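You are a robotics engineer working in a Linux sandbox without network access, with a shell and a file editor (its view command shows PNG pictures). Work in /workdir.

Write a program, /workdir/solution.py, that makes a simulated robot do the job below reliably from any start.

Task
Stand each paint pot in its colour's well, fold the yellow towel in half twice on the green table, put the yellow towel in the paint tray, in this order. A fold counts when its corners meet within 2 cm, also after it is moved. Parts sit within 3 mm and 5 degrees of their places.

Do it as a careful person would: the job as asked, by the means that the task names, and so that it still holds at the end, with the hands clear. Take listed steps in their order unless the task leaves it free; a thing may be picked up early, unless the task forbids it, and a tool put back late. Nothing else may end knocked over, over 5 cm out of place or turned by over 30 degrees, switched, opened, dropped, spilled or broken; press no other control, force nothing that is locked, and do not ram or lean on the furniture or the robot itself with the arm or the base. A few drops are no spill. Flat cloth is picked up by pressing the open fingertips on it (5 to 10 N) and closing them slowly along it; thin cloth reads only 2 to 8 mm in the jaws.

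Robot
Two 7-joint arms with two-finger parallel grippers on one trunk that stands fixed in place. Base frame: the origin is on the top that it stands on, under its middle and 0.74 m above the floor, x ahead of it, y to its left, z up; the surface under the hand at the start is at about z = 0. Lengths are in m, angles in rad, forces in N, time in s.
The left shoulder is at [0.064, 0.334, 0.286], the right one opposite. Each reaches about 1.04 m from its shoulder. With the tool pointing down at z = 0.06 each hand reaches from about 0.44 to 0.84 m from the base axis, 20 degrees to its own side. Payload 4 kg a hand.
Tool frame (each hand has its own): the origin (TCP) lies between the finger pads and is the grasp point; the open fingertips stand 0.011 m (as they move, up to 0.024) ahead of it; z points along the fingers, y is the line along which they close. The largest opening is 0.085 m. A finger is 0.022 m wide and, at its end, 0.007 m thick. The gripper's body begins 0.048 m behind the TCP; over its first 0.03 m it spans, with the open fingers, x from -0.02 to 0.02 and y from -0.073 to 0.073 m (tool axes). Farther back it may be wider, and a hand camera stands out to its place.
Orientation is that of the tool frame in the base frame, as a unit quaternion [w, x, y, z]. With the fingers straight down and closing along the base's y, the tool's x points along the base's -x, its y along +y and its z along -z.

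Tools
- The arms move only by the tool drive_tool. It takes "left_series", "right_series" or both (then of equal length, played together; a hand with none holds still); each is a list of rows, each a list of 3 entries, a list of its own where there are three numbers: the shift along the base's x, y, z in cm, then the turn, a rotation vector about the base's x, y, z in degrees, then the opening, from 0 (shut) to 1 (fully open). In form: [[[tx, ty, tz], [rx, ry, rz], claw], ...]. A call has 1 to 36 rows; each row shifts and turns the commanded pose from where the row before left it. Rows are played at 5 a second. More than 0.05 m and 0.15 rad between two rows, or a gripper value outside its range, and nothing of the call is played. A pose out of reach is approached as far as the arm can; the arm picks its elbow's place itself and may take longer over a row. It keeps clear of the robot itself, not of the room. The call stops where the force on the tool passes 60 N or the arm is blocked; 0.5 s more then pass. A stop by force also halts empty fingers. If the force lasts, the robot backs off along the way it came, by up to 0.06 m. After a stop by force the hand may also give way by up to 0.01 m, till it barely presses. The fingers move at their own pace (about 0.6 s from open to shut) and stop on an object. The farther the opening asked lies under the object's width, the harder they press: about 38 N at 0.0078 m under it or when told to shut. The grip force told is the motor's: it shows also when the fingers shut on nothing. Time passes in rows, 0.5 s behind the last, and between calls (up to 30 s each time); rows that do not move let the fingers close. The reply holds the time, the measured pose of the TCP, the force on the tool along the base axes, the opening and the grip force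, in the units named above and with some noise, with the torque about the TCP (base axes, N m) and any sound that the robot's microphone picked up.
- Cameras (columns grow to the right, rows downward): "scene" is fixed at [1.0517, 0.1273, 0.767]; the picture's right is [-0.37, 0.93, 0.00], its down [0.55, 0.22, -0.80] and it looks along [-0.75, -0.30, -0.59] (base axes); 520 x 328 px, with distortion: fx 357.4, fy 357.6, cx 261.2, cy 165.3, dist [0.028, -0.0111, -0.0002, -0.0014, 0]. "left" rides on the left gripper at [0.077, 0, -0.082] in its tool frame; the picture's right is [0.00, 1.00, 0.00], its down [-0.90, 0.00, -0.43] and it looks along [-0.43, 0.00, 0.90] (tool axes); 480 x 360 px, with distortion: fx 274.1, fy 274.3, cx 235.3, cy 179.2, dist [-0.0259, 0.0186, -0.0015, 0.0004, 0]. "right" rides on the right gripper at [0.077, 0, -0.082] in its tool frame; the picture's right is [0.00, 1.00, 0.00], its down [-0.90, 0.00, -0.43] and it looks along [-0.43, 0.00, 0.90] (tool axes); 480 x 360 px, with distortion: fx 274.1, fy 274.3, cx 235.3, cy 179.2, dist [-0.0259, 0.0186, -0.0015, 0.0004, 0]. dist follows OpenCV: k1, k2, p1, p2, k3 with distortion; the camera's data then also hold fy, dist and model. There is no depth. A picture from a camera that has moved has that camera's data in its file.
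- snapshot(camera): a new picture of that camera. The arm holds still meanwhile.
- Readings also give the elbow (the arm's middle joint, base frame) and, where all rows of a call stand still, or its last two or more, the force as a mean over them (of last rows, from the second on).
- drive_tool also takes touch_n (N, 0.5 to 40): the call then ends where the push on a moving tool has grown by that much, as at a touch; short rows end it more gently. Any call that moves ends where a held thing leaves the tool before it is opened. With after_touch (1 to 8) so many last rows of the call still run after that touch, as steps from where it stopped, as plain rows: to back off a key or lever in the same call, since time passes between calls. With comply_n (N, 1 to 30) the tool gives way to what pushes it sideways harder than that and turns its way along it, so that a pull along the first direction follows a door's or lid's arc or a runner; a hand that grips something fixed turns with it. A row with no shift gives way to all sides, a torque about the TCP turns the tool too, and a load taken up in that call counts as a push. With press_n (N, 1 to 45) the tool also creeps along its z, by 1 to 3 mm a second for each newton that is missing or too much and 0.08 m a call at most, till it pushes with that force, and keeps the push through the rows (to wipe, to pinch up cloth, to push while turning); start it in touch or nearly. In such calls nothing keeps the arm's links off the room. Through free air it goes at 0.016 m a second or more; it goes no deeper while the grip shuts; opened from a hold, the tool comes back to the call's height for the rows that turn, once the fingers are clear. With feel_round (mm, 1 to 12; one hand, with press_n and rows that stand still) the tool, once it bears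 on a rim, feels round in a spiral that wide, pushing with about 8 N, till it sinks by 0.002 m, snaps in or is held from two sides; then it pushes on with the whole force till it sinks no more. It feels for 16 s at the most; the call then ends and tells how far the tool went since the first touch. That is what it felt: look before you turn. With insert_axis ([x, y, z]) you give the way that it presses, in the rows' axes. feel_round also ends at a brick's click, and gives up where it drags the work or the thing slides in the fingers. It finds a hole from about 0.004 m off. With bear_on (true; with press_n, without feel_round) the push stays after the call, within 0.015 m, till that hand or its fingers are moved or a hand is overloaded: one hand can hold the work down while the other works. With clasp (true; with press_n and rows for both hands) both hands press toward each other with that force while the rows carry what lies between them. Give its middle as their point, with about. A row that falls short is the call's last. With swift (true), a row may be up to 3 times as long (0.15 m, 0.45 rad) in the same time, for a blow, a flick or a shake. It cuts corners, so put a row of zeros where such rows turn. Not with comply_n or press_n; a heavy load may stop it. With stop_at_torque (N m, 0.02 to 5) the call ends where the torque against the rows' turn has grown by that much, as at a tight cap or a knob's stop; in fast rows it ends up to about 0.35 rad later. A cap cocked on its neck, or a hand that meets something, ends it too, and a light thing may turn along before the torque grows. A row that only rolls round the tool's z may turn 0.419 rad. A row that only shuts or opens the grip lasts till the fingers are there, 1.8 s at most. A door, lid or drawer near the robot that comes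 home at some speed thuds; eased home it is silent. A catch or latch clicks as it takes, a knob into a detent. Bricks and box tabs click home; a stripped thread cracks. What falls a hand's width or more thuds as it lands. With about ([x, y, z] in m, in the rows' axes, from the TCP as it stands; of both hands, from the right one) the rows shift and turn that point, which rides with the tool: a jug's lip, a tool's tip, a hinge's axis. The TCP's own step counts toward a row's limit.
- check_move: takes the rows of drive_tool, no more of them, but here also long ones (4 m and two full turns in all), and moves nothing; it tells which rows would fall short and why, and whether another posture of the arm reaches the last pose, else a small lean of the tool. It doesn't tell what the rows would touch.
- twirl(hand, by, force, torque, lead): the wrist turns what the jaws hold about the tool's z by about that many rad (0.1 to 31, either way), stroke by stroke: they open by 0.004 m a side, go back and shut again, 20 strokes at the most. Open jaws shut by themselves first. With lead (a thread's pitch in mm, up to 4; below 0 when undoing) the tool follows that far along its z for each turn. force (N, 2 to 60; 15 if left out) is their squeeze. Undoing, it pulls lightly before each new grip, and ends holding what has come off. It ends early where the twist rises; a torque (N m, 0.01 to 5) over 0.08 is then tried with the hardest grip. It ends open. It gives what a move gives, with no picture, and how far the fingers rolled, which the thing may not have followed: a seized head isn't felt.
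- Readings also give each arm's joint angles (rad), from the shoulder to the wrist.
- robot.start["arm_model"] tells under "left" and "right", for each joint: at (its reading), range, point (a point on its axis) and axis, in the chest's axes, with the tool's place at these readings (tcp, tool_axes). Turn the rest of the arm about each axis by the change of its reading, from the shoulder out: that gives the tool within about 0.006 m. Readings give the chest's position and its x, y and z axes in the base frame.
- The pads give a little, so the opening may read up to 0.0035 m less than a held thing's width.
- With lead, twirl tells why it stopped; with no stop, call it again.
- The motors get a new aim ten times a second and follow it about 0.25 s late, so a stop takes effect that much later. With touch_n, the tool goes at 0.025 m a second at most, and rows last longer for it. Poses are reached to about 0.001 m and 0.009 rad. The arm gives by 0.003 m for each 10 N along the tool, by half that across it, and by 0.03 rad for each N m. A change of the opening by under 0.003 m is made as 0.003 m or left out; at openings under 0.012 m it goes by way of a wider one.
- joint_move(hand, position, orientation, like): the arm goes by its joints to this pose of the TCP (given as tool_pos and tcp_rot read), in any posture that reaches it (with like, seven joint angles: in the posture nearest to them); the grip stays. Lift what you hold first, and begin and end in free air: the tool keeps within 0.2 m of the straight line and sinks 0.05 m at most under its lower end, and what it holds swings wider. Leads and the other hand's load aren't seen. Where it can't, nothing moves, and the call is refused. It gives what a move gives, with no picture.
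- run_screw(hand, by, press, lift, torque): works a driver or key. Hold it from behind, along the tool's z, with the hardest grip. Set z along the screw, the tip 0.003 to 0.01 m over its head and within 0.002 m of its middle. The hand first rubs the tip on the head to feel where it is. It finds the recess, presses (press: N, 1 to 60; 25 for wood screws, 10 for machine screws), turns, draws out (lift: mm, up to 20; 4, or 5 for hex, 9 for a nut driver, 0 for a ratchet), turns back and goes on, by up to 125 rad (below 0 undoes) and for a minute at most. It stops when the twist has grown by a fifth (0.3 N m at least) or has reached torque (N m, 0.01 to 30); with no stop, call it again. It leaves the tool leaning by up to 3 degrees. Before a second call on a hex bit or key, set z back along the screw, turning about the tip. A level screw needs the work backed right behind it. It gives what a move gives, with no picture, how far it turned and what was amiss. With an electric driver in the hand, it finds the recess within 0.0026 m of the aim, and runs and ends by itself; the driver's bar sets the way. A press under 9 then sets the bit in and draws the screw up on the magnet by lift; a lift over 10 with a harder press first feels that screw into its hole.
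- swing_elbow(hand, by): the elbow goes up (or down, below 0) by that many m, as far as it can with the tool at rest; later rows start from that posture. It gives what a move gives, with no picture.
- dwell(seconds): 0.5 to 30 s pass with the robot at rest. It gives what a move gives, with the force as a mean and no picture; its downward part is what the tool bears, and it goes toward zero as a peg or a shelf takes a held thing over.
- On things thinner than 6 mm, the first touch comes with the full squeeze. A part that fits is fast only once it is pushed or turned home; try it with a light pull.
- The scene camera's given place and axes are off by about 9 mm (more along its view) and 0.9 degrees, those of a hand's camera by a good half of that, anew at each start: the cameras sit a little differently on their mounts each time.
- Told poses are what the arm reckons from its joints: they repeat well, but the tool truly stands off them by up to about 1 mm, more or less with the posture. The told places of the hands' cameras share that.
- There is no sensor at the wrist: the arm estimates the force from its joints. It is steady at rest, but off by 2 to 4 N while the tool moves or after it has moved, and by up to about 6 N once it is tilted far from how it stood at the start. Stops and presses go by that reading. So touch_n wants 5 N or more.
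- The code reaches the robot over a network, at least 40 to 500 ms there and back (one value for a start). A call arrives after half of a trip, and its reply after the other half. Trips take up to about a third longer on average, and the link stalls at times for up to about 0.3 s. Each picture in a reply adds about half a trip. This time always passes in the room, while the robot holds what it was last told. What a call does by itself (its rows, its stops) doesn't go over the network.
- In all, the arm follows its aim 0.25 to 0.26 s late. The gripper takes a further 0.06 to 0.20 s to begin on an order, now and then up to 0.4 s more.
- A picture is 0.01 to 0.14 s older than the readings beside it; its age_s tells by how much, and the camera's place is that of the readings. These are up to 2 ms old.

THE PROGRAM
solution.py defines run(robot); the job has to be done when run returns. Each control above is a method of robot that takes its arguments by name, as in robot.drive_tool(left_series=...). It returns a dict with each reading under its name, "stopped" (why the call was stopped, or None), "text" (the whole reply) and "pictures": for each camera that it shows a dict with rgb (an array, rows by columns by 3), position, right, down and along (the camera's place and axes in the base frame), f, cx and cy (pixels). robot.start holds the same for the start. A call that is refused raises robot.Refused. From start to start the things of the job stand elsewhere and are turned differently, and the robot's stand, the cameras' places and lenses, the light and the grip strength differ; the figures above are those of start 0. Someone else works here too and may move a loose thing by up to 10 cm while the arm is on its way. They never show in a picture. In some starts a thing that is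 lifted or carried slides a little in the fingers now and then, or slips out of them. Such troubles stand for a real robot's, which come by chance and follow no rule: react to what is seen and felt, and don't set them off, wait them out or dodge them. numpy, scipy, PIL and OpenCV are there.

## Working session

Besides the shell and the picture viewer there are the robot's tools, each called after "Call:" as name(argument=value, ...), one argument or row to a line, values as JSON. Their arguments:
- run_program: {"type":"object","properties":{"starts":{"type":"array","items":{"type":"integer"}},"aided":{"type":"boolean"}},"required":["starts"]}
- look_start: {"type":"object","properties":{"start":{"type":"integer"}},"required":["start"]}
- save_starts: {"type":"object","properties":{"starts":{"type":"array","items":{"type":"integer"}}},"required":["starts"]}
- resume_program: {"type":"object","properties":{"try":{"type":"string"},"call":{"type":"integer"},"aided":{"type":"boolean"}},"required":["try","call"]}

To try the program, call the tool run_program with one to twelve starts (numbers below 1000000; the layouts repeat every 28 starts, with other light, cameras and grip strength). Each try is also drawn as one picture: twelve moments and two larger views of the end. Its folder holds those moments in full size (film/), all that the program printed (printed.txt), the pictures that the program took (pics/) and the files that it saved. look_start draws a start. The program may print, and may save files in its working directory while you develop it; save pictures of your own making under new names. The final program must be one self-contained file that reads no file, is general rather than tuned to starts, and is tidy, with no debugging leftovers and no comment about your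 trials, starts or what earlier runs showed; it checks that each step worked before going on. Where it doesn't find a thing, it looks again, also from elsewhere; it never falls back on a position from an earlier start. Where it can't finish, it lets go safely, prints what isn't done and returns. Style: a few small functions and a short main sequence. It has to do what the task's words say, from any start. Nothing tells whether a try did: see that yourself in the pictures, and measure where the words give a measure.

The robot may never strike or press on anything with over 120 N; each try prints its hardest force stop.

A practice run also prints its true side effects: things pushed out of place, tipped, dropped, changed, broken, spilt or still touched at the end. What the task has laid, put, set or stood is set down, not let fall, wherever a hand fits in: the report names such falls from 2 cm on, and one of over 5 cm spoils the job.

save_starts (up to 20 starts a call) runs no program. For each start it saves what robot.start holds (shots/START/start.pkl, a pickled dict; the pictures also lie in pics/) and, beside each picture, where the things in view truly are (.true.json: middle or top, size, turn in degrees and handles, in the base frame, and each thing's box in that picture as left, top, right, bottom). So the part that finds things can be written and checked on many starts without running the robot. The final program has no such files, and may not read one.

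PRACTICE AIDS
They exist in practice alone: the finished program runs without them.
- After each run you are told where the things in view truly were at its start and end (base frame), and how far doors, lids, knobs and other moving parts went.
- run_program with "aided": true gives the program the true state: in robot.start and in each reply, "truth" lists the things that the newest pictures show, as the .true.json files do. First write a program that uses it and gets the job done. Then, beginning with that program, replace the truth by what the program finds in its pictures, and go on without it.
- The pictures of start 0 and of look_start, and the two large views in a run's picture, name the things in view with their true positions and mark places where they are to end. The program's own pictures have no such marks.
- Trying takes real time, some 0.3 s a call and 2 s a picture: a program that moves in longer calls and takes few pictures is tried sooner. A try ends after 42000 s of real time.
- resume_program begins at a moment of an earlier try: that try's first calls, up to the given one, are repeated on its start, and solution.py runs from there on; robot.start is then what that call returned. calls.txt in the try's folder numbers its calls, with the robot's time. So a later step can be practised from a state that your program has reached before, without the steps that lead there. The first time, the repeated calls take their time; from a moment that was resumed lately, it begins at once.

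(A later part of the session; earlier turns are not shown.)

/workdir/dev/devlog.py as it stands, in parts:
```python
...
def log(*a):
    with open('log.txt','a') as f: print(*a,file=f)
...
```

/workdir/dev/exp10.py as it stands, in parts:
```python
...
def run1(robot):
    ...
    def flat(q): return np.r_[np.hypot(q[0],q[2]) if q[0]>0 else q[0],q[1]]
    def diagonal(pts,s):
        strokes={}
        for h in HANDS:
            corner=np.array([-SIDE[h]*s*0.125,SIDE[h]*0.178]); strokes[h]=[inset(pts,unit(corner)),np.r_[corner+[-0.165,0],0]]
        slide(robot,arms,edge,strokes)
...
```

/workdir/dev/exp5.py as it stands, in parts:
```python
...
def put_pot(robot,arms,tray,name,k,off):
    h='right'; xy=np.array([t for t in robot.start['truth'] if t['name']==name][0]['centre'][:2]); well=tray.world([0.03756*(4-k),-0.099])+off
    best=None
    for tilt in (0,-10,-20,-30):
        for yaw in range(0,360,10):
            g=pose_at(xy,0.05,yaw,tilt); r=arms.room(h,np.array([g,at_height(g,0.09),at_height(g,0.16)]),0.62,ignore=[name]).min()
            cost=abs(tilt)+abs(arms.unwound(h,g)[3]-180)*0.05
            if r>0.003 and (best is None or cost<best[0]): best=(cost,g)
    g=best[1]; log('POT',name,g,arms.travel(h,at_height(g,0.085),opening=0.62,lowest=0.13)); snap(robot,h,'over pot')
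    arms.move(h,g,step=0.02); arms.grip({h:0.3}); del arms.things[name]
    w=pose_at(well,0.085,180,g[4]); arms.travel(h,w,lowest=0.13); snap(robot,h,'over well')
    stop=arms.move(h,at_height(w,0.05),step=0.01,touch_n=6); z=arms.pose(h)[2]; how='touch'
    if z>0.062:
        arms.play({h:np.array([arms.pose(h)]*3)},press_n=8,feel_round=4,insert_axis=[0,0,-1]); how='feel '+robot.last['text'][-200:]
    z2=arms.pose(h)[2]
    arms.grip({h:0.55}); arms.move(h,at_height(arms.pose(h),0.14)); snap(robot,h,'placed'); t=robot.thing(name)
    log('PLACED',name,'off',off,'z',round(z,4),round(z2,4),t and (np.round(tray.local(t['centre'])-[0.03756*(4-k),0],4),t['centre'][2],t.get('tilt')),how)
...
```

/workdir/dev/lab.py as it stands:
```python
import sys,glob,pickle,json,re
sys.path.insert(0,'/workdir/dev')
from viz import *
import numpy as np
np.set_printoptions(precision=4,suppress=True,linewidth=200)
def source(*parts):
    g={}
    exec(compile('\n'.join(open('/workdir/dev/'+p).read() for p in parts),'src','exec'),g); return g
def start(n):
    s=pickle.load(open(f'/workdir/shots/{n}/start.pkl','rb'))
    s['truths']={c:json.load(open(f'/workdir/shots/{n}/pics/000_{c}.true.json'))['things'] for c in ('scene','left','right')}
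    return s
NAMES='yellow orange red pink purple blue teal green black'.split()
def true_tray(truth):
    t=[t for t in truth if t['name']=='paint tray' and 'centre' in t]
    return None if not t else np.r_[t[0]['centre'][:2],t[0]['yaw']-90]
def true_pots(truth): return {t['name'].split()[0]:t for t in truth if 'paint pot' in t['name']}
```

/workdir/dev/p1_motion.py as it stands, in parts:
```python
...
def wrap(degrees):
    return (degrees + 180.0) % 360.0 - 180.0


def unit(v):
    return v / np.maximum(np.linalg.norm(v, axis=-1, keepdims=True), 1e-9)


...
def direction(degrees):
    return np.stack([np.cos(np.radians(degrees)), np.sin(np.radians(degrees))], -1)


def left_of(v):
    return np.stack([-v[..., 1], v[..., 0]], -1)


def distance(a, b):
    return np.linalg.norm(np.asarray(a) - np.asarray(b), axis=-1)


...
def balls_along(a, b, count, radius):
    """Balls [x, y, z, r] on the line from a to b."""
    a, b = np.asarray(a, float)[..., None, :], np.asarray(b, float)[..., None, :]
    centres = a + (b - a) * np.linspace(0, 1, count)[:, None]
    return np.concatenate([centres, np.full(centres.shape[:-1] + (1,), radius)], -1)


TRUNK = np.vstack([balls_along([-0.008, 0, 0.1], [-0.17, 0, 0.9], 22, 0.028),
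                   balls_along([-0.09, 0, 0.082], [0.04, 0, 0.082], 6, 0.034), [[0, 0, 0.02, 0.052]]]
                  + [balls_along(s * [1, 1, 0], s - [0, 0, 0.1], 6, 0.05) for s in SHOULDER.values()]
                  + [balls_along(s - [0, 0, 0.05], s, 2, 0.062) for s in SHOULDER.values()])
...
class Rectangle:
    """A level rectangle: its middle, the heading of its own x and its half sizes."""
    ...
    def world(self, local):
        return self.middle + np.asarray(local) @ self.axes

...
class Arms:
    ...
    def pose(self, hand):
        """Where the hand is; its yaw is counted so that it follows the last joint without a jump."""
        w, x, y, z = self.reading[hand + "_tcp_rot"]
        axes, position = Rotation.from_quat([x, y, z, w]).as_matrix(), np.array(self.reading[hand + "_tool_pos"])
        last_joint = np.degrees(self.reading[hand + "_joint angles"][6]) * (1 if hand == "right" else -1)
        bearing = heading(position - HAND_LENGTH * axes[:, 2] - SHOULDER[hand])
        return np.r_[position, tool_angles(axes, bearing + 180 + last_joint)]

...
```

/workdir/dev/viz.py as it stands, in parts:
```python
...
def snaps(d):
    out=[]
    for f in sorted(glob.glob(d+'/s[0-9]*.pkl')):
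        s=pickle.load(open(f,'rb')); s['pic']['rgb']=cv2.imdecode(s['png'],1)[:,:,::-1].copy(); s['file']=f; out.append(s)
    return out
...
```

```bash
cd /workdir; cat > dev/p2_vision.py <<'E'


# ---------------------------------------------------------------- pictures

# A colour is [log red/green, log green/blue, log brightness], balanced so that the table has TABLE_COLOUR.
TABLE_COLOUR, WOOD_COLOUR = np.array([-0.31, 0.10, 0.0]), np.array([0.11, 0.30, 0.6])
CLOTH_YELLOW, CLOTH_WHITE = np.array([0.08, 0.72, 0.4]), np.array([0.0, 0.03, 0.5])
UP = np.array([0.0, 0.0, 1.0])


def raised(xy, z):
    xy = np.asarray(xy, float)
    return np.concatenate([xy, np.broadcast_to(z, xy.shape[:-1])[..., None]], -1)


def colour_gap(a, b):
    return np.linalg.norm((a - b) * [1, 1, 0.3], axis=-1)


class Picture:
    """A picture with its camera; mount corrects the camera's told place (m) and axes (rad), in its own axes."""

    def __init__(self, data, mount=np.zeros(6), hidden=(), balance=None):
        self.data, self.rgb = data, data["rgb"].astype(np.float32)
        self.focal, self.centre = np.array([data["f"], data["fy"]]), np.array([data["cx"], data["cy"]])
        self.remount(mount)
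        light = np.log(cv2.GaussianBlur(self.rgb, (0, 0), 0.6) + 8)
        colours = np.stack([light[..., 0] - light[..., 1], light[..., 1] - light[..., 2], light.max(-1)], -1)
        green = (colours[..., 0] < -0.15) & (colours[..., 1] - colours[..., 0] > 0.2) & (colours[..., 2] > 3.9)
        own = balance is None or green.mean() > 0.08
        self.balance = np.median(colours[green], 0) - TABLE_COLOUR if own else balance
        self.colours = (colours - self.balance).astype(np.float32)
        self.clear = np.ones(self.rgb.shape[:2], np.float32)
        self.hide(hidden)

    def remount(self, mount):
        told = np.array([self.data[name] for name in ("right", "down", "along")], float)
        self.axes = Rotation.from_rotvec(mount[3:]).as_matrix() @ told
        self.position = self.data["position"] + mount[:3] @ told
        return self

    def hide(self, bodies):
        """Leaves out what lies behind these convex bodies, each given by its corner points."""
        for points in bodies:
            self.clear[self.shadow(points)] = 0

    def shadow(self, points):
        """The pixels that a convex body covers."""
        mask = np.zeros(self.clear.shape, np.uint8)
        points = points[(points - self.position) @ self.axes[2] > 0.01]
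        if len(points) > 2:
            cv2.fillConvexPoly(mask, cv2.convexHull(np.int32(self.pixels(points) * 8)), 1, shift=3)
        return mask > 0

    def pixels(self, points):
        local = (points - self.position) @ self.axes.T
        flat = local[..., :2] / np.maximum(local[..., 2:], 1e-3)
        spread = np.minimum(np.sum(flat ** 2, -1, keepdims=True), 1.6)
        k1, k2, p1, p2, _ = self.data["dist"]
        flat = flat * (1 + k1 * spread + k2 * spread ** 2 + 2 * flat @ [[p2], [p1]]) + spread * [p2, p1]
        return np.clip(flat * self.focal + self.centre, -1e4, 1e4)

    def on_level(self, pixels, z):
        """Where the rays through these pixels meet the height z."""
        lens = np.array([[self.focal[0], 0, self.centre[0]], [0, self.focal[1], self.centre[1]], [0, 0, 1]])
        flat = cv2.undistortPoints(np.reshape(pixels, (-1, 1, 2)).astype(float), lens, np.array(self.data["dist"]))
        rays = raised(flat.reshape(np.shape(pixels)), 1.0) @ self.axes
        return self.position[:2] + rays[..., :2] * (self.position[2] - z) / np.maximum(-rays[..., 2:], 1e-3)

    @staticmethod
    def read(image, pixels):
        flat = np.float32(pixels).reshape(len(pixels), -1, 2)
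        values = cv2.remap(image, flat[..., 0], flat[..., 1], cv2.INTER_LINEAR)
        return values.reshape(pixels.shape[:-1] + image.shape[2:])

    def look_at(self, points):
        """The colours at these points, and whether they are in view."""
        pixels = self.pixels(points)
        return self.read(self.colours, pixels), self.read(self.clear, pixels) > 0.99

    def edge_marks(self, points, tangents, reach):
        """The nearest strong edge across each point's tangent: its pixel, its normal, and if it is in view."""
        pixels = self.pixels(points)
        normals = left_of(unit(self.pixels(points + 1e-3 * tangents) - pixels))
        steps = np.arange(-reach - 1.5, reach + 1.6, 0.5)
        across = pixels[:, None] + steps[:, None] * normals[:, None]
        profile = self.read(self.rgb, across)
        slopes = profile[:, 4:] - profile[:, :-4]
        strength = np.linalg.norm(slopes - 0.6 * slopes.mean(-1, keepdims=True), axis=-1)
        nearness = np.exp(-0.5 * (steps[3:-3] / reach) ** 2)
        best = np.argmax(strength[:, 1:-1] * nearness, 1) + 1
        before, peak, after = (strength[np.arange(len(best)), best + k] for k in (-1, 0, 1))
        offset = steps[best + 2] + np.clip(0.25 * (before - after) / np.minimum(before + after - 2 * peak, -1e-3),
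                                           -0.5, 0.5)
        offset[peak < 5] = np.nan
        return pixels + offset[:, None] * normals, normals, self.read(self.clear, across).min(1) > 0.99


def fit_edges(model, guess, spread, reaches):
    """Fits the numbers of a model to the edges in pictures; also gives the share of edges met, and their count.

    model(numbers) lists a picture, edge points, their tangents and which of them face the camera, for each view."""
    numbers, guess = np.array(guess, float), np.array(guess, float)
    for reach in reaches:
        marks = []
        for picture, points, tangents, facing in model(numbers):
            pixels, normals, in_view = picture.edge_marks(points, tangents, reach)
            marks.append((pixels, normals, in_view & facing))

        def misses(values):
            return np.concatenate([np.sum((view[0].pixels(view[1][used]) - pixels[used]) * normals[used], -1)
                                   for view, (pixels, normals, used) in zip(model(values), marks)])

        def costs(scaled):
            missed = np.nan_to_num(misses(guess + scaled * spread)) / (0.2 * reach)
            return np.r_[np.sign(missed) * np.sqrt(np.log1p(missed ** 2)), scaled]

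        numbers = guess + spread * least_squares(costs, (numbers - guess) / spread, method="lm", max_nfev=150).x
    missed = np.abs(misses(numbers))
    return numbers, np.sum(missed < 1.0) / max(len(missed), 1), len(missed)


def plan_grid(area, step):
    """Points of a rectangle in its own axes."""
    counts = np.round(area.half / step).astype(int)
    return np.mgrid[-counts[0]:counts[0] + 1, -counts[1]:counts[1] + 1].transpose(1, 2, 0) * step


def best_match(picture, evidence, template, size, z, around, yaws, step):
    """The rectangle of the given half size, near the middle of around, where evidence fits a template best."""
    shape = Rectangle([0, 0], 0, np.add(size, 0.03))
    pattern, found = np.float32(template(plan_grid(shape, step))), []
    for yaw in yaws:
        area = Rectangle(around.middle, yaw, shape.half + around.half)
        grid = plan_grid(area, step)
        colours, seen = picture.look_at(raised(area.world(grid), z))
        scores = cv2.matchTemplate(np.float32(evidence(colours) * seen), pattern, cv2.TM_CCORR)
        corner = np.unravel_index(np.argmax(scores), scores.shape)
        middle = grid[tuple(np.add(corner, np.array(pattern.shape) // 2))]
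        found.append((scores.max() / np.abs(pattern).sum(), Rectangle(area.world(middle), wrap(yaw), size)))
    return max(found, key=lambda match: match[0])


# ---------------------------------------------------------------- table, tray and pots

TABLE_HALF, TRAY_HALF, TRAY_TOP, TRAY_FLOOR = (0.34, 0.59), (0.175, 0.136), 0.026, 0.005
WELLS = np.array([[0.03756 * (k - 4), -0.1003] for k in range(9)])
LABELS, LABEL_HALF, WELL_RADIUS = WELLS * [1, 0] + [0, -0.127], np.array([0.0138, 0.0065]), 0.01625
POT_HEIGHT, LID_HEIGHT, LID_RADIUS, BODY_RADIUS = 0.047, 0.01, 0.017, 0.015


def find_table(picture):
    """The table, its x pointing from the robot's stand to its front edge."""
    def green(colours):
        return np.where(distance(colours[..., :2], TABLE_COLOUR[:2]) < 0.13, 1.0, -0.5)

    def template(grid):
        return np.where(Rectangle([0, 0], 0, TABLE_HALF).depth(grid) > 0, 1.0, -1.0)

    _, rough = best_match(picture, green, template, TABLE_HALF, 0, Rectangle([0.2, 0], 0, [0.5, 0.5]),
                          range(-90, 90, 5), 0.015)
    return best_match(picture, green, template, TABLE_HALF, 0, Rectangle(rough.middle, 0, [0.04, 0.04]),
                      rough.yaw + np.arange(-4, 4.1, 0.5), 0.005)


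def find_tray(picture, around, yaws, step):
    def wooden(colours):
        tint = np.exp(-(distance(colours[..., :2], WOOD_COLOUR[:2]) / 0.22) ** 2)
        return 2 * np.clip(2 * tint, 0, 1) * np.clip((colours[..., 2] - 0.05) / 0.2, 0, 1) - 1

    def template(grid):
        depth = Rectangle([0, 0], 0, TRAY_HALF).depth(grid)
        in_well = distance(grid[..., None, :], WELLS).min(-1) < WELL_RADIUS
        pattern = np.select([in_well, depth > 0.05, depth > 0], [-2.0, 0.4, 1.0], -1.0)
        return pattern - pattern.mean()

    return best_match(picture, wooden, template, TRAY_HALF, TRAY_TOP, around, yaws, step)


def sides_of(half, count):
    """Points along the four sides of a rectangle about the origin, and their outward normals."""
    normals = np.repeat(direction(np.arange(0, 360, 90)), count, 0)
    return (normals + left_of(normals) * np.tile(np.linspace(-0.7, 0.7, count), 4)[:, None]) * half, normals


def tray_edges(picture, place):
    """Wells, labels and outline of a tray that stands at [x, y, yaw]."""
    tray, ring = Rectangle(place[:2], place[2], TRAY_HALF), direction(np.arange(0, 360, 22.5))
    label, label_normals = sides_of(LABEL_HALF, 3)
    outline, outward = sides_of(tray.half, 16)
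    xy = tray.world(np.vstack([*(WELLS[:, None] + WELL_RADIUS * ring), *(LABELS[:, None] + label), outline]))
    normals = np.vstack([ring] * len(WELLS) + [label_normals] * len(WELLS) + [outward]) @ tray.axes
    facing = np.sum((picture.position[:2] - xy) * normals, -1) < 0
    facing[:-len(outline)] = True
    return picture, raised(xy, TRAY_TOP), raised(left_of(normals), 0), facing


def front_edge(picture, place):
    """The front edge of a table that stands at [x, y, yaw]."""
    table = Rectangle(place[:2], place[2], TABLE_HALF)
    xy = table.world(np.linspace(table.half * [1, -0.9], table.half * [1, 0.9], 120))
    return picture, raised(xy, 0), raised(np.tile(table.axes[1], (len(xy), 1)), 0), np.ones(len(xy), bool)


class Pot:
    """A pot's middle and its axis, which points from the foot to the lid."""

    def __init__(self, middle, axis=UP):
        self.middle, self.axis = np.array(middle, float), unit(np.array(axis, float))
        self.across = unit(np.cross(self.axis, [0.6, 0.48, 0.64]))

    def ring(self, count):
        turns = direction(np.arange(count) * 360 / count)
        return turns @ [self.across, np.cross(self.axis, self.across)]

    def rim(self, height, radius, outward):
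        return self.middle + (height - POT_HEIGHT / 2) * self.axis + radius * outward

    def hull(self, margin=0.0):
        return np.vstack([self.rim(height, radius + margin, self.ring(16)) for height, radius in (
            (-margin, BODY_RADIUS), (POT_HEIGHT - LID_HEIGHT, LID_RADIUS), (POT_HEIGHT + margin, LID_RADIUS))])

    def balls(self):
        return balls_along(self.rim(0.012, 0, 0), self.rim(0.035, 0, 0), 2, 0.02)

    def edges(self, picture):
        """The rims of lid and foot, and the two sides of the body as the camera sees them."""
        ring, eye = self.ring(40), picture.position - self.middle
        top, foot = self.rim(POT_HEIGHT, LID_RADIUS, ring), self.rim(0, BODY_RADIUS, ring)
        near_side, above = ring @ eye > LID_RADIUS, eye @ self.axis
        level = unit(eye - above * self.axis)
        lean = BODY_RADIUS / max(eye @ level, 0.02)
        sides = [self.rim(height, BODY_RADIUS, lean * level + way * np.sqrt(1 - lean ** 2) * np.cross(self.axis, level))
                 for way in (1, -1) for height in np.linspace(0.003, 0.028, 8)]
        steep = abs(above) > 2.5 * (eye @ level)
        facing = np.r_[near_side | (above > POT_HEIGHT / 2), (near_side & ~steep) | (above < -POT_HEIGHT / 2),
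                       np.full(len(sides), not steep)]
        tangents = np.vstack([np.cross(self.axis, ring)] * 2 + [np.tile(self.axis, (len(sides), 1))])
        return picture, np.vstack([top, foot, sides]), tangents, facing


def pot_pixels(picture, palette):
    """For each pixel the number of the pot whose lid or body it matches best, or -1."""
    shades = [palette, palette * [0.62, 0.62, 1] - [0.03, 0, 0.5], palette - [0, 0, 0.6]]
    others = [TABLE_COLOUR, TABLE_COLOUR - [0, 0, 0.6], WOOD_COLOUR, WOOD_COLOUR - [0, 0, 0.5], CLOTH_WHITE,
              CLOTH_YELLOW]
    gaps = colour_gap(picture.colours[:, :, None], np.float32(np.vstack(shades + others)))
    nearest = gaps.argmin(-1)
    matches = (nearest < len(shades) * len(palette)) & (gaps.min(-1) < 0.4) & (picture.clear > 0)
    return np.where(matches, nearest % len(palette), -1)
E
cat > dev/t_scene.py <<'E'
from lab import *
import time
G=source('p1_motion.py','p2_vision.py'); globals().update(G)
for n in range(28):
    s=start(n); t0=time.time(); pic=Picture(s['pictures']['scene']); tr=true_tray(s['truths']['scene']); T=Rectangle(tr[:2],tr[2],TRAY_HALF)
    q,table=find_table(pic); t1=time.time()
    q2,tray=find_tray(pic,Rectangle(table.middle,0,[0.5,0.5]),range(0,360,5),0.006)
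    tt=Rectangle(T.world([-0.135,-0.31]),T.yaw,TABLE_HALF)
    print(n,'table %.2f'%q,tt.local(table.middle).round(3),round(table.yaw-tt.yaw,1),'tray %.2f'%q2,T.local(tray.middle).round(3),tray.yaw-T.yaw,'%.1f %.1f'%(t1-t0,time.time()-t1))
E
cd dev; python3 t_scene.py
```

```text
0 table 0.42 [-0.001 -0.025] -0.5 tray 0.61 [0.026 0.007] 0.0 0.3 0.5
1 table 0.49 [-0.001 -0.025] 1.0 tray 0.47 [-0.016 -0.059] 0.0 0.3 0.5
2 table 0.44 [-0.006  0.02 ] 0.0 tray 0.66 [0.015 0.004] 0.0 0.2 0.5
3 table 0.46 [ 0.009 -0.02 ] 0.5 tray 0.55 [-0.006 -0.006] 0.0 0.2 0.5
4 table 0.44 [ 0.014 -0.02 ] 0.0 tray 0.55 [ 0.005 -0.006] 0.0 0.2 0.5
5 table 0.45 [-0.001 -0.01 ] 0.0 tray 0.54 [-0.01   0.016] 0.0 0.2 0.5
6 table 0.42 [0.005 0.001] 2.0 tray 0.74 [ 0.002 -0.009] 0.0 0.2 0.5
7 table 0.40 [ 0.004 -0.02 ] 0.5 tray 0.66 [0.025 0.006] 0.0 0.2 0.5
8 table 0.36 [-0.006  0.03 ] -0.5 tray 0.57 [-0.015  0.002] 0.0 0.2 0.5
9 table 0.48 [0.019 0.005] -0.5 tray 0.58 [0.016 0.007] 0.0 0.2 0.5
10 table 0.38 [ 0.009 -0.01 ] 0.0 tray 0.54 [ 0.   -0.05] 0.0 0.2 0.5
11 table 0.38 [0.009 0.   ] 1.0 tray 0.62 [0.012 0.038] 0.0 0.2 0.5
12 table 0.35 [-0.009  0.021] 0.0 tray 0.70 [-0.018  0.005] 0.0 0.2 0.5
13 table 0.40 [ 0.009 -0.005] 0.0 tray 0.69 [0.    0.003] 0.0 0.2 0.5
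14 table 0.53 [ 0.034 -0.015] 0.0 tray 0.52 [ 0.025 -0.019] 0.0 0.2 0.5
15 table 0.48 [ 0.009 -0.005] 0.5 tray 0.54 [-0.006  0.003] 0.0 0.2 0.5
16 table 0.47 [0.009 0.005] 0.0 tray 0.55 [0.    0.013] 0.0 0.2 0.5
17 table 0.45 [ 0.019 -0.02 ] -0.5 tray 0.62 [0.04  0.012] 0.0 0.2 0.5
18 table 0.42 [0.004 0.015] -1.0 tray 0.66 [-0.005 -0.001] 0.0 0.2 0.5
19 table 0.47 [0.019 0.005] -0.5 tray 0.66 [ 0.01  -0.005] 0.0 0.2 0.5
20 table 0.44 [ 0.009 -0.   ] -0.5 tray 0.57 [-0.     0.008] 0.0 0.2 0.5
21 table 0.37 [-0.006  0.055] 0.5 tray 0.63 [-0.015  0.027] 0.0 0.2 0.4
22 table 0.40 [0.019 0.005] 0.0 tray 0.55 [ 0.009 -0.045] -5.0 0.2 0.4
23 table 0.41 [ 0.004 -0.005] 0.0 tray 0.62 [-0.005 -0.003] 0.0 0.2 0.4
24 table 0.33 [ 0.009 -0.065] 1.5 tray 0.57 [-0.    -0.021] 0.0 0.2 0.4
25 table 0.52 [ 0.024 -0.025] 0.5 tray 0.61 [ 0.021 -0.029] 0.0 0.2 0.5
26 table 0.39 [ 0.029 -0.01 ] -0.5 tray 0.61 [0.014 0.01 ] 0.0 0.2 0.5
27 table 0.52 [ 0.014 -0.04 ] 0.0 tray 0.45 [ 0.011 -0.038] 0.0 0.2 0.5
```

```bash
cd /workdir; cat > dev/t_tray.py <<'E'
from lab import *
import time
G=source('p1_motion.py','p2_vision.py'); globals().update(G)
items=[]
for n in range(28):
    s=start(n); items.append((n,s['pictures']['left'],s['truths']['left']))
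for d in sorted(glob.glob('../runs/01[345]_*')):
    for s in snaps(d)[:14]:
        if s['camera']=='left' and s['truth'] and s['tag'] in('heap','diagonal'): items.append((d[-8:],s['pic'],s['truth']))
R=[];ims=[]
for n,data,truth in items:
    tr=true_tray(truth)
    if tr is None: continue
    pic=Picture(data); pic.clear[205:]=0; T=Rectangle(tr[:2],tr[2],TRAY_HALF)
    nw=pic.look_at(raised(T.world(WELLS),0.026))[1].sum()
    if nw<5: continue
    t0=time.time(); q,tray=find_tray(pic,Rectangle(T.middle+[0.03,-0.04],0,[0.08,0.08]),T.yaw+np.arange(-6,7,1.5),0.002)
    t1=time.time()
    p,share,cnt=fit_edges(lambda v:[tray_edges(pic,v)],np.r_[tray.middle,tray.yaw],np.array([0.01,0.01,3]),(5,3))
    m,share2,cnt=fit_edges(lambda v:[tray_edges(pic.remount(v),p)],np.zeros(6),np.r_[[0.005]*3,[0.01]*3],(3,2,2))
    pic.remount(m); _,P,Tn,F=tray_edges(pic,p); px,nr,ok=pic.edge_marks(P,Tn,2); ok&=F
    back=pic.on_level(np.nan_to_num(px),0.026); Tp=Rectangle(p[:2],p[2],TRAY_HALF); out=np.sum((back-P[:,:2])*-left_of(Tn[:,:2]),-1); out[~ok|np.isnan(px[:,0])]=np.nan; R.append(out)
    print(n,nw,'q %.2f'%q,T.local(tray.middle).round(4),tray.yaw-T.yaw,'fit',T.local(p[:2]).round(4),round(p[2]-T.yaw,2),'%.2f %.2f'%(share,share2),cnt,m.round(4),'%.1f %.1f'%(t1-t0,time.time()-t1))
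R=np.array(R)*1000; W=R[:,:144].reshape(-1,9,16); L=R[:,144:144+108].reshape(-1,9,4,3); O=R[:,252:].reshape(-1,4,16)
print('well by angle',np.nanmedian(W,(0,1)).round(2)); print('well by index',np.nanmedian(W[:,:,0]-W[:,:,8],0).round(2)/2)
print('label',np.nanmedian(L,(0,1,3)).round(2)); print('outline',np.nanmedian(O,(0,2)).round(2),np.isfinite(O).sum((0,2)))
E
cd dev; python3 t_tray.py 2>&1 | tail -70
```

```text
0 5 q 0.33 [-0.002 -0.002] 0.0 fit [-0.0014 -0.0024] 0.16 0.92 0.93 167 [-0.0027 -0.0022  0.0018  0.0046 -0.009  -0.0035] 0.1 0.1
2 5 q 0.40 [0.004 0.   ] 0.0 fit [ 0.0041 -0.0005] -0.17 0.90 0.94 166 [-0.003  -0.0039  0.0027  0.0066 -0.0073 -0.0049] 0.1 0.1
3 5 q 0.33 [0.006 0.002] 0.0 fit [0.0065 0.0023] -0.05 0.83 0.95 175 [-0.0033 -0.0064 -0.002   0.0184 -0.0071 -0.0081] 0.1 0.1
6 8 q 0.39 [ 0.0036 -0.0019] -1.5 fit [ 0.0029 -0.0022] -0.68 0.79 0.95 255 [-0.0029 -0.0013  0.0062  0.001  -0.0109 -0.0007] 0.1 0.1
10 5 q 0.29 [-0.003  -0.0029] 1.5 fit [-0.001  -0.0021] 0.79 0.82 0.90 168 [-0.0033 -0.0009 -0.0012  0.0036 -0.0089 -0.0036] 0.1 0.1
11 5 q 0.27 [ 0.    -0.006] 0.0 fit [ 0.0019 -0.0058] -0.07 0.70 0.95 168 [-0.0065 -0.0021 -0.0041  0.0087 -0.0138 -0.009 ] 0.1 0.1
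12 9 q 0.40 [-0.0005 -0.0031] 0.0 fit [ 0.0004 -0.0026] -0.36 0.52 0.94 268 [-0.0029 -0.0022  0.0072 -0.0009 -0.0046  0.0006] 0.1 0.3
14 5 q 0.32 [-0.038 -0.002] 0.0 fit [-0.0373 -0.0009] -0.49 0.81 0.88 150 [-0.005  -0.0002  0.0015 -0.0013 -0.0143 -0.008 ] 0.1 0.1
15 6 q 0.41 [-0.002  0.   ] 0.0 fit [-0.0018  0.0003] 0.45 0.90 0.97 181 [-0.0057 -0.0064  0.0049  0.0104 -0.015  -0.0089] 0.1 0.1
16 6 q 0.38 [ 0.002 -0.006] 0.0 fit [ 0.0037 -0.0052] -0.22 0.83 0.97 186 [-0.007  -0.0031 -0.0006  0.0071 -0.0151 -0.0083] 0.1 0.1
17 6 q 0.38 [-0.008  0.004] 0.0 fit [-0.0078  0.0042] -0.3 0.83 0.97 181 [-0.0035 -0.0046 -0.0046  0.0134 -0.0052 -0.0057] 0.1 0.1
18 5 q 0.36 [-0.002 -0.006] 0.0 fit [-0.0031 -0.0057] 0.37 0.90 0.94 154 [-0.0071 -0.0062  0.0021  0.0129 -0.0178 -0.0056] 0.1 0.1
25 5 q 0.30 [-0.002  0.   ] 0.0 fit [-0.0017  0.0006] 0.01 0.84 0.93 167 [-0.0057 -0.0038  0.      0.011  -0.0166 -0.0089] 0.1 0.1
_start24 5 q 0.22 [ 0.002 -0.002] 0.0 fit [ 0.0025 -0.0015] -0.47 0.72 0.99 161 [ 0.002  -0.0005  0.0106 -0.0072  0.0157  0.0042] 0.1 0.1
_start24 5 q 0.22 [ 0.002 -0.002] 0.0 fit [ 0.0029 -0.0015] -0.49 0.73 0.97 161 [ 0.0019 -0.0007  0.0105 -0.0067  0.0156  0.0041] 0.1 0.1
5_start1 9 q 0.26 [0.    0.004] 0.0 fit [-0.0012  0.0051] 0.15 0.51 0.92 251 [-0.0022 -0.0023  0.0074 -0.0046 -0.0031 -0.0008] 0.1 0.1
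5_start1 9 q 0.26 [0.    0.004] 0.0 fit [-0.0011  0.0052] 0.19 0.52 0.93 245 [-0.0019 -0.0033  0.0067 -0.0012 -0.0023 -0.0007] 0.1 0.1
5_start1 9 q 0.26 [-0.002  0.006] 0.0 fit [-0.0018  0.0053] 0.18 0.52 0.93 246 [-0.0024 -0.0033  0.0071 -0.0018 -0.0024 -0.0009] 0.1 0.1
_start10 9 q 0.27 [ 0.002 -0.002] 0.0 fit [ 0.0007 -0.0029] 0.59 0.87 0.93 270 [ 0.0019  0.0036 -0.0002 -0.0088  0.0039  0.0027] 0.1 0.1
_start10 9 q 0.27 [ 0.002 -0.004] 0.0 fit [ 0.001  -0.0034] 0.6 0.85 0.92 272 [ 0.003   0.0033 -0.     -0.0082  0.0066  0.004 ] 0.1 0.1
_start10 9 q 0.27 [ 0.002 -0.002] 0.0 fit [ 0.0009 -0.0029] 0.56 0.86 0.93 272 [ 0.0019  0.0035 -0.0005 -0.0079  0.0042  0.0023] 0.1 0.1
_start14 9 q 0.28 [-0.002  0.   ] 0.0 fit [-0.0005 -0.0001] -0.36 0.78 0.93 272 [-0.003   0.0006  0.0036 -0.0067 -0.0069 -0.0026] 0.1 0.1
_start14 9 q 0.28 [-0.002  0.   ] 0.0 fit [-0.0003  0.0001] -0.41 0.79 0.94 271 [-0.0033  0.0004  0.0034 -0.0057 -0.0071 -0.0036] 0.1 0.1
_start14 9 q 0.28 [-0.002  0.   ] 0.0 fit [-0.0004  0.0001] -0.39 0.81 0.94 271 [-0.0032  0.      0.003  -0.0044 -0.0073 -0.0029] 0.1 0.1
_start15 9 q 0.27 [0.    0.002] 0.0 fit [0.0007 0.0015] 0.3 0.59 0.93 266 [-0.0022 -0.0029  0.0052  0.     -0.0036 -0.0025] 0.1 0.1
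_start15 9 q 0.27 [0. 0.] 0.0 fit [0.0006 0.001 ] 0.32 0.59 0.93 263 [-0.0023 -0.0025  0.0055 -0.0014 -0.0042 -0.0018] 0.1 0.1
_start15 9 q 0.27 [0.    0.002] 0.0 fit [0.0005 0.0014] 0.32 0.59 0.92 261 [-0.0021 -0.0026  0.0052 -0.0011 -0.0037 -0.0016] 0.1 0.1
_start22 9 q 0.28 [ 0.004 -0.006] 0.0 fit [ 0.0029 -0.0062] 0.04 0.72 0.88 273 [ 0.001   0.0051 -0.0018 -0.0103  0.0012  0.0019] 0.1 0.1
_start22 9 q 0.28 [ 0.004 -0.006] 0.0 fit [ 0.0039 -0.0065] 0.06 0.71 0.95 273 [ 0.0013  0.006  -0.0018 -0.0125  0.002   0.0023] 0.1 0.1
_start22 9 q 0.27 [ 0.004 -0.006] 0.0 fit [ 0.003  -0.0066] 0.06 0.71 0.94 273 [ 0.001   0.0051 -0.002  -0.01    0.0013  0.0017] 0.1 0.1
_start25 9 q 0.28 [0.002 0.   ] 0.0 fit [0.0023 0.0009] -0.03 0.92 0.94 269 [ 0.0003 -0.0005  0.0005  0.0007  0.0008  0.0003] 0.1 0.1
_start25 9 q 0.28 [0.002 0.   ] 0.0 fit [0.0022 0.001 ] -0.07 0.92 0.94 268 [ 0.0007 -0.0009  0.0002  0.002   0.0019  0.0003] 0.1 0.1
_start25 9 q 0.26 [0.002 0.002] 0.0 fit [0.0025 0.0008] -0.04 0.90 0.89 262 [ 0.0007 -0.0009  0.0003  0.0016  0.0019  0.0004] 0.1 0.1
_start27 9 q 0.28 [-0.004 -0.012] 0.0 fit [-0.0047 -0.0114] 0.15 0.82 0.92 273 [ 0.0004  0.0057 -0.0006 -0.0132 -0.0004  0.0014] 0.1 0.1
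_start27 9 q 0.27 [-0.004 -0.012] 0.0 fit [-0.0047 -0.0112] 0.13 0.81 0.92 273 [ 0.0008  0.0049 -0.0009 -0.0109  0.0008  0.0016] 0.1 0.1
_start27 9 q 0.28 [-0.004 -0.012] 0.0 fit [-0.0049 -0.0116] 0.11 0.83 0.91 273 [ 0.0008  0.0047 -0.0009 -0.0104  0.0009  0.0016] 0.1 0.1
5_start3 9 q 0.29 [ 0.004 -0.008] 0.0 fit [ 0.0045 -0.008 ] -0.1 0.89 0.92 273 [ 0.0014 -0.0002 -0.0008  0.0015  0.0033  0.0013] 0.1 0.1
5_start3 9 q 0.29 [ 0.004 -0.008] 0.0 fit [ 0.0044 -0.0083] -0.08 0.88 0.92 273 [ 0.0016  0.     -0.0007  0.0009  0.0039  0.0014] 0.1 0.1
5_start3 9 q 0.29 [ 0.004 -0.008] 0.0 fit [ 0.0045 -0.0082] -0.09 0.89 0.92 273 [ 0.0014  0.0001 -0.0006  0.0007  0.0034  0.0014] 0.1 0.1
5_start5 9 q 0.28 [ 0.    -0.006] 0.0 fit [-0.0001 -0.0051] -0.23 0.89 0.93 272 [ 0.0006  0.0036  0.0044 -0.0147  0.0008  0.0033] 0.1 0.1
5_start5 9 q 0.28 [ 0.    -0.004] 0.0 fit [ 0.0008 -0.0047] -0.2 0.92 0.95 272 [ 0.0009  0.0034  0.0041 -0.014   0.0013  0.0042] 0.1 0.1
5_start5 9 q 0.27 [ 0.    -0.006] 0.0 fit [ 0.0001 -0.0051] -0.17 0.90 0.96 273 [ 0.0006  0.0037  0.0043 -0.015   0.0005  0.0037] 0.1 0.1
5_start9 9 q 0.25 [-0.006  0.006] 0.0 fit [-0.0054  0.0061] -0.48 0.45 0.93 243 [-0.002  -0.0047  0.0091 -0.0007 -0.0018  0.0001] 0.1 0.1
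5_start9 9 q 0.25 [-0.006  0.006] 0.0 fit [-0.0056  0.0064] -0.46 0.47 0.93 234 [-0.0024 -0.0047  0.0093 -0.001  -0.0017  0.0001] 0.1 0.1
5_start9 9 q 0.25 [-0.006  0.006] 0.0 fit [-0.0059  0.0062] -0.42 0.48 0.94 234 [-0.0027 -0.0045  0.0094 -0.0021 -0.0024  0.0008] 0.1 0.1
well by angle [ 0.01 -0.08 -0.14 -0.1  -0.1  -0.12 -0.03 -0.04  0.01  0.08  0.13  0.14  0.14  0.12  0.12  0.1 ]
well by index [-0.115 -0.07  -0.06   0.    -0.035  0.015 -0.01   0.005  0.115]
label [ 0.03  0.2  -0.02 -0.2 ]
outline [-1.    0.11 -1.47 -0.76] [216  61 114 503]
```

```bash
cd /workdir; python3 - <<'E'
s=open('dev/p2_vision.py').read()
s=s.replace("TABLE_HALF, TRAY_HALF, TRAY_TOP, TRAY_FLOOR = (0.34, 0.59), (0.175, 0.136), 0.026, 0.005","TABLE_HALF, TRAY_HALF, TRAY_TOP, TRAY_FLOOR = (0.34, 0.59), (0.174, 0.1356), 0.026, 0.005")
s=s.replace("[[0.03756 * (k - 4), -0.1003] for k in range(9)]","[[0.03756 * (k - 4), -0.1004] for k in range(9)]").replace("[0, -0.127]","[0, -0.1268]")
s+='''

def overlap(picture, mask, pot):
    """How well a pot's outline covers the pixels of its colour round about, from 0 to 1."""
    outline, nearby = picture.shadow(pot.hull()), picture.shadow(pot.hull(0.012))
    in_view = outline & (picture.clear > 0)
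    return np.sum(mask & outline) / max(np.sum(in_view | (mask & nearby)), 0.7 * outline.sum(), 1)


def colour_patches(picture, mask, table):
    """Middles of the patches in a mask that lie on the table and are about as large as a pot."""
    solid = cv2.morphologyEx(cv2.morphologyEx(np.uint8(mask), cv2.MORPH_CLOSE, None), cv2.MORPH_OPEN, None)
    _, _, stats, centres = cv2.connectedComponentsWithStats(solid)
    middles = raised(picture.on_level(centres, POT_HEIGHT / 2), POT_HEIGHT / 2)
    sizes = stats[:, cv2.CC_STAT_AREA] * (distance(middles, picture.position) / picture.focal[0]) ** 2
    return middles[(sizes > 0.0004) & (sizes < 0.004) & (table.depth(middles) > 0)]


def fit_pot(pictures, make, guess, spread, play=0.008):
    """Fits make(numbers), a pot, to the pictures; gives the pot and the share of its edges that were met."""
    scale = pictures[0].focal[0] / distance(make(guess).middle, pictures[0].position)
    numbers, share, count = fit_edges(lambda values: [make(values).edges(picture) for picture in pictures], guess,
                                      np.array(spread), np.maximum(np.array([play, 0.003, 0.001]) * scale, 2))
    return make(numbers), share * (count > 15)


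def standing_pot(picture, mask, table):
    """The upright pot that explains a colour's mask best, and how well."""
    found = [(0.0, None)]
    for middle in colour_patches(picture, mask, table):
        pot, share = fit_pot([picture], lambda xy: Pot(raised(xy, POT_HEIGHT / 2)), middle[:2], [0.01, 0.01])
        found.append((overlap(picture, mask, pot) * share, pot))
    return max(found, key=lambda match: match[0])
'''
open('dev/p2_vision.py','w').write(s)
E
cat > dev/t_pots.py <<'E'
from lab import *
import time
G=source('p1_motion.py','p2_vision.py'); globals().update(G)
LAB=dict(yellow=[.42,1.02,.66],orange=[.8,.47,.69],red=[1.08,-.12,.52],pink=[.58,-.26,.79],purple=[.66,-.69,.21],blue=[.01,-.7,.38],teal=[-.58,-.19,.49],green=[-.28,.57,.19],black=[.27,-.14,-.45])
pal=np.array([LAB[k] for k in NAMES])+TABLE_COLOUR
items=[]
for n in range(28):
    s=start(n)
    for c in('left','right'): items.append((str(n)+c,s['pictures'][c],s['truths'][c],'start'))
for d in sorted(glob.glob('../runs/008_*'))[:8]+sorted(glob.glob('../runs/006_*')):
    for s in snaps(d):
        if s['camera']!='scene' and s['truth'] and (s['tag']=='over pot' or '006' in d): items.append((s['file'][8:-4],s['pic'],s['truth'],s['tag']))
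print(len(items)); good=[];bad=[];miss=[];ims=[]
table=None
for n,data,truth,tag in items[::int(sys.argv[1])]:
    tb=[t for t in truth if t['name']=='green table']
    if not tb: continue
    table=Rectangle(tb[0]['top'][:2],tb[0]['yaw']+90,TABLE_HALF)
    try: pic=Picture(data)
    except Exception: continue
    pic.clear[212:]=0
    tr=true_tray(truth)
    if tr is not None: T=Rectangle(tr[:2],tr[2],TRAY_HALF); pic.hide([raised(T.world([[-.18,-.14],[.18,-.14],[.18,-.08],[-.18,-.08]]),0.026)])
    pic.hide([b[:3]+b[3]*np.vstack([np.eye(3),-np.eye(3)])*1.2 for b in TRUNK])
    t0=time.time(); cl=pot_pixels(pic,pal); P=true_pots(truth); t1=time.time()
    for k,name in enumerate(NAMES):
        q,pot=standing_pot(pic,cl==k,table); t=P.get(name)
        vis=t is not None and t['tilt']==0 and t['centre'][2]<0.026 and pic.look_at(Pot(t['centre']).hull(0.003))[1].all()
        if pot is not None and t is not None and distance(pot.middle[:2],t['centre'][:2])<0.02:
            if vis: good.append((q,name,n))
            if vis and q<0.5: miss.append((q,name,n,pic,cl,pot))
        else:
            if q>0.2: bad.append((q,name,n,pic,cl,pot))
            if vis: miss.append((0,name,n,pic,cl,Pot(t['centre'])))
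print(t1-t0,time.time()-t1)
for name in NAMES: q=[g[0] for g in good if g[1]==name]; print(name,len(q),np.percentile(q,[0,10,50,90]).round(2) if q else '')
print('bad',[(round(b[0],2),b[1],b[2]) for b in bad]); print('miss',[(round(b[0],2),b[1],b[2]) for b in miss])
COL=np.array([[0,220,255],[0,130,255],[0,0,255],[200,170,255],[200,0,150],[255,0,0],[200,200,0],[0,200,0],[90,90,90],[0,0,0]],np.uint8)
for q,name,n,pic,cl,pot in (sorted(bad,key=lambda b:-b[0])[:8]+miss)[:32]:
    c=pic.pixels(pot.middle); w=0.045*274/distance(pot.middle,pic.position); k=70/w; M=np.array([[k,0,70-c[0]*k],[0,k,70-c[1]*k]])
    a=cv2.warpAffine(pic.data['rgb'][:,:,::-1],M,(140,140),flags=cv2.INTER_CUBIC).copy(); b=cv2.warpAffine(COL[cl],M,(140,140),flags=0).copy()
    _,Pt,_,F=pot.edges(pic)
    for uv in pic.pixels(Pt[F]): cv2.circle(b,tuple(np.int32((uv-c)*k+70)),1,(255,255,255),-1)
    cv2.putText(a,'%s %.2f'%(name,q),(2,12),0,0.4,(255,255,255)); ims.append(np.hstack([a,b]))
if ims: cv2.imwrite('../viz/pots1.png',grid(ims,5))
E
cd dev; time python3 t_pots.py 1 2>&1 | tail -30 | cut -c1-1500
```

```text
128
0.237640380859375 0.6483747959136963
yellow 9 [0.69 0.7  0.75 0.81]
orange 8 [0.62 0.69 0.78 0.82]
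red 10 [0.56 0.57 0.87 0.91]
pink 6 [0.54 0.57 0.82 0.9 ]
purple 4 [0.75 0.76 0.81 0.85]
blue 8 [0.78 0.83 0.9  0.92]
teal 9 [0.82 0.83 0.89 0.94]
green 4 [0.89 0.89 0.9  0.9 ]
black 6 [0.6  0.61 0.69 0.79]
bad [(np.float64(0.21), 'yellow', '6right'), (np.float64(0.21), 'yellow', '8left'), (np.float64(0.24), 'yellow', '12right'), (np.float64(0.31), 'yellow', '23right'), (np.float64(0.22), 'yellow', '25left'), (np.float64(0.32), 'teal', '26right'), (np.float64(0.39), 'yellow', '27left'), (np.float64(0.23), 'yellow', '006_start1/s022_left'), (np.float64(0.31), 'yellow', '006_start17/s017_left'), (np.float64(0.27), 'orange', '006_start17/s024_left'), (np.float64(0.28), 'black', '006_start17/s037_left'), (np.float64(0.21), 'yellow', '006_start21/s024_right'), (np.float64(0.21), 'yellow', '006_start23/s022_right'), (np.float64(0.33), 'yellow', '006_start23/s044_right'), (np.float64(0.23), 'black', '006_start23/s044_right'), (np.float64(0.27), 'yellow', '006_start24/s003_right'), (np.float64(0.23), 'yellow', '006_start24/s022_right'), (np.float64(0.29), 'yellow', '006_start24/s035_left'), (np.float64(0.22), 'yellow', '006_start24/s042_right'), (np.float64(0.26), 'yellow', '006_start3/s017_left'), (np.float64(0.22), 'black', '006_start3/s017_left'), (np.float64(0.21), 'yellow', '006_start9/s003_left'), (np.float64(0.38), 'yellow', '006_start9/s016_left')]
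miss [(0, 'orange', '8right'), (0, 'yellow', '18right')]
real	1m25.592s
user	1m16.060s
sys	0m8.504s
```

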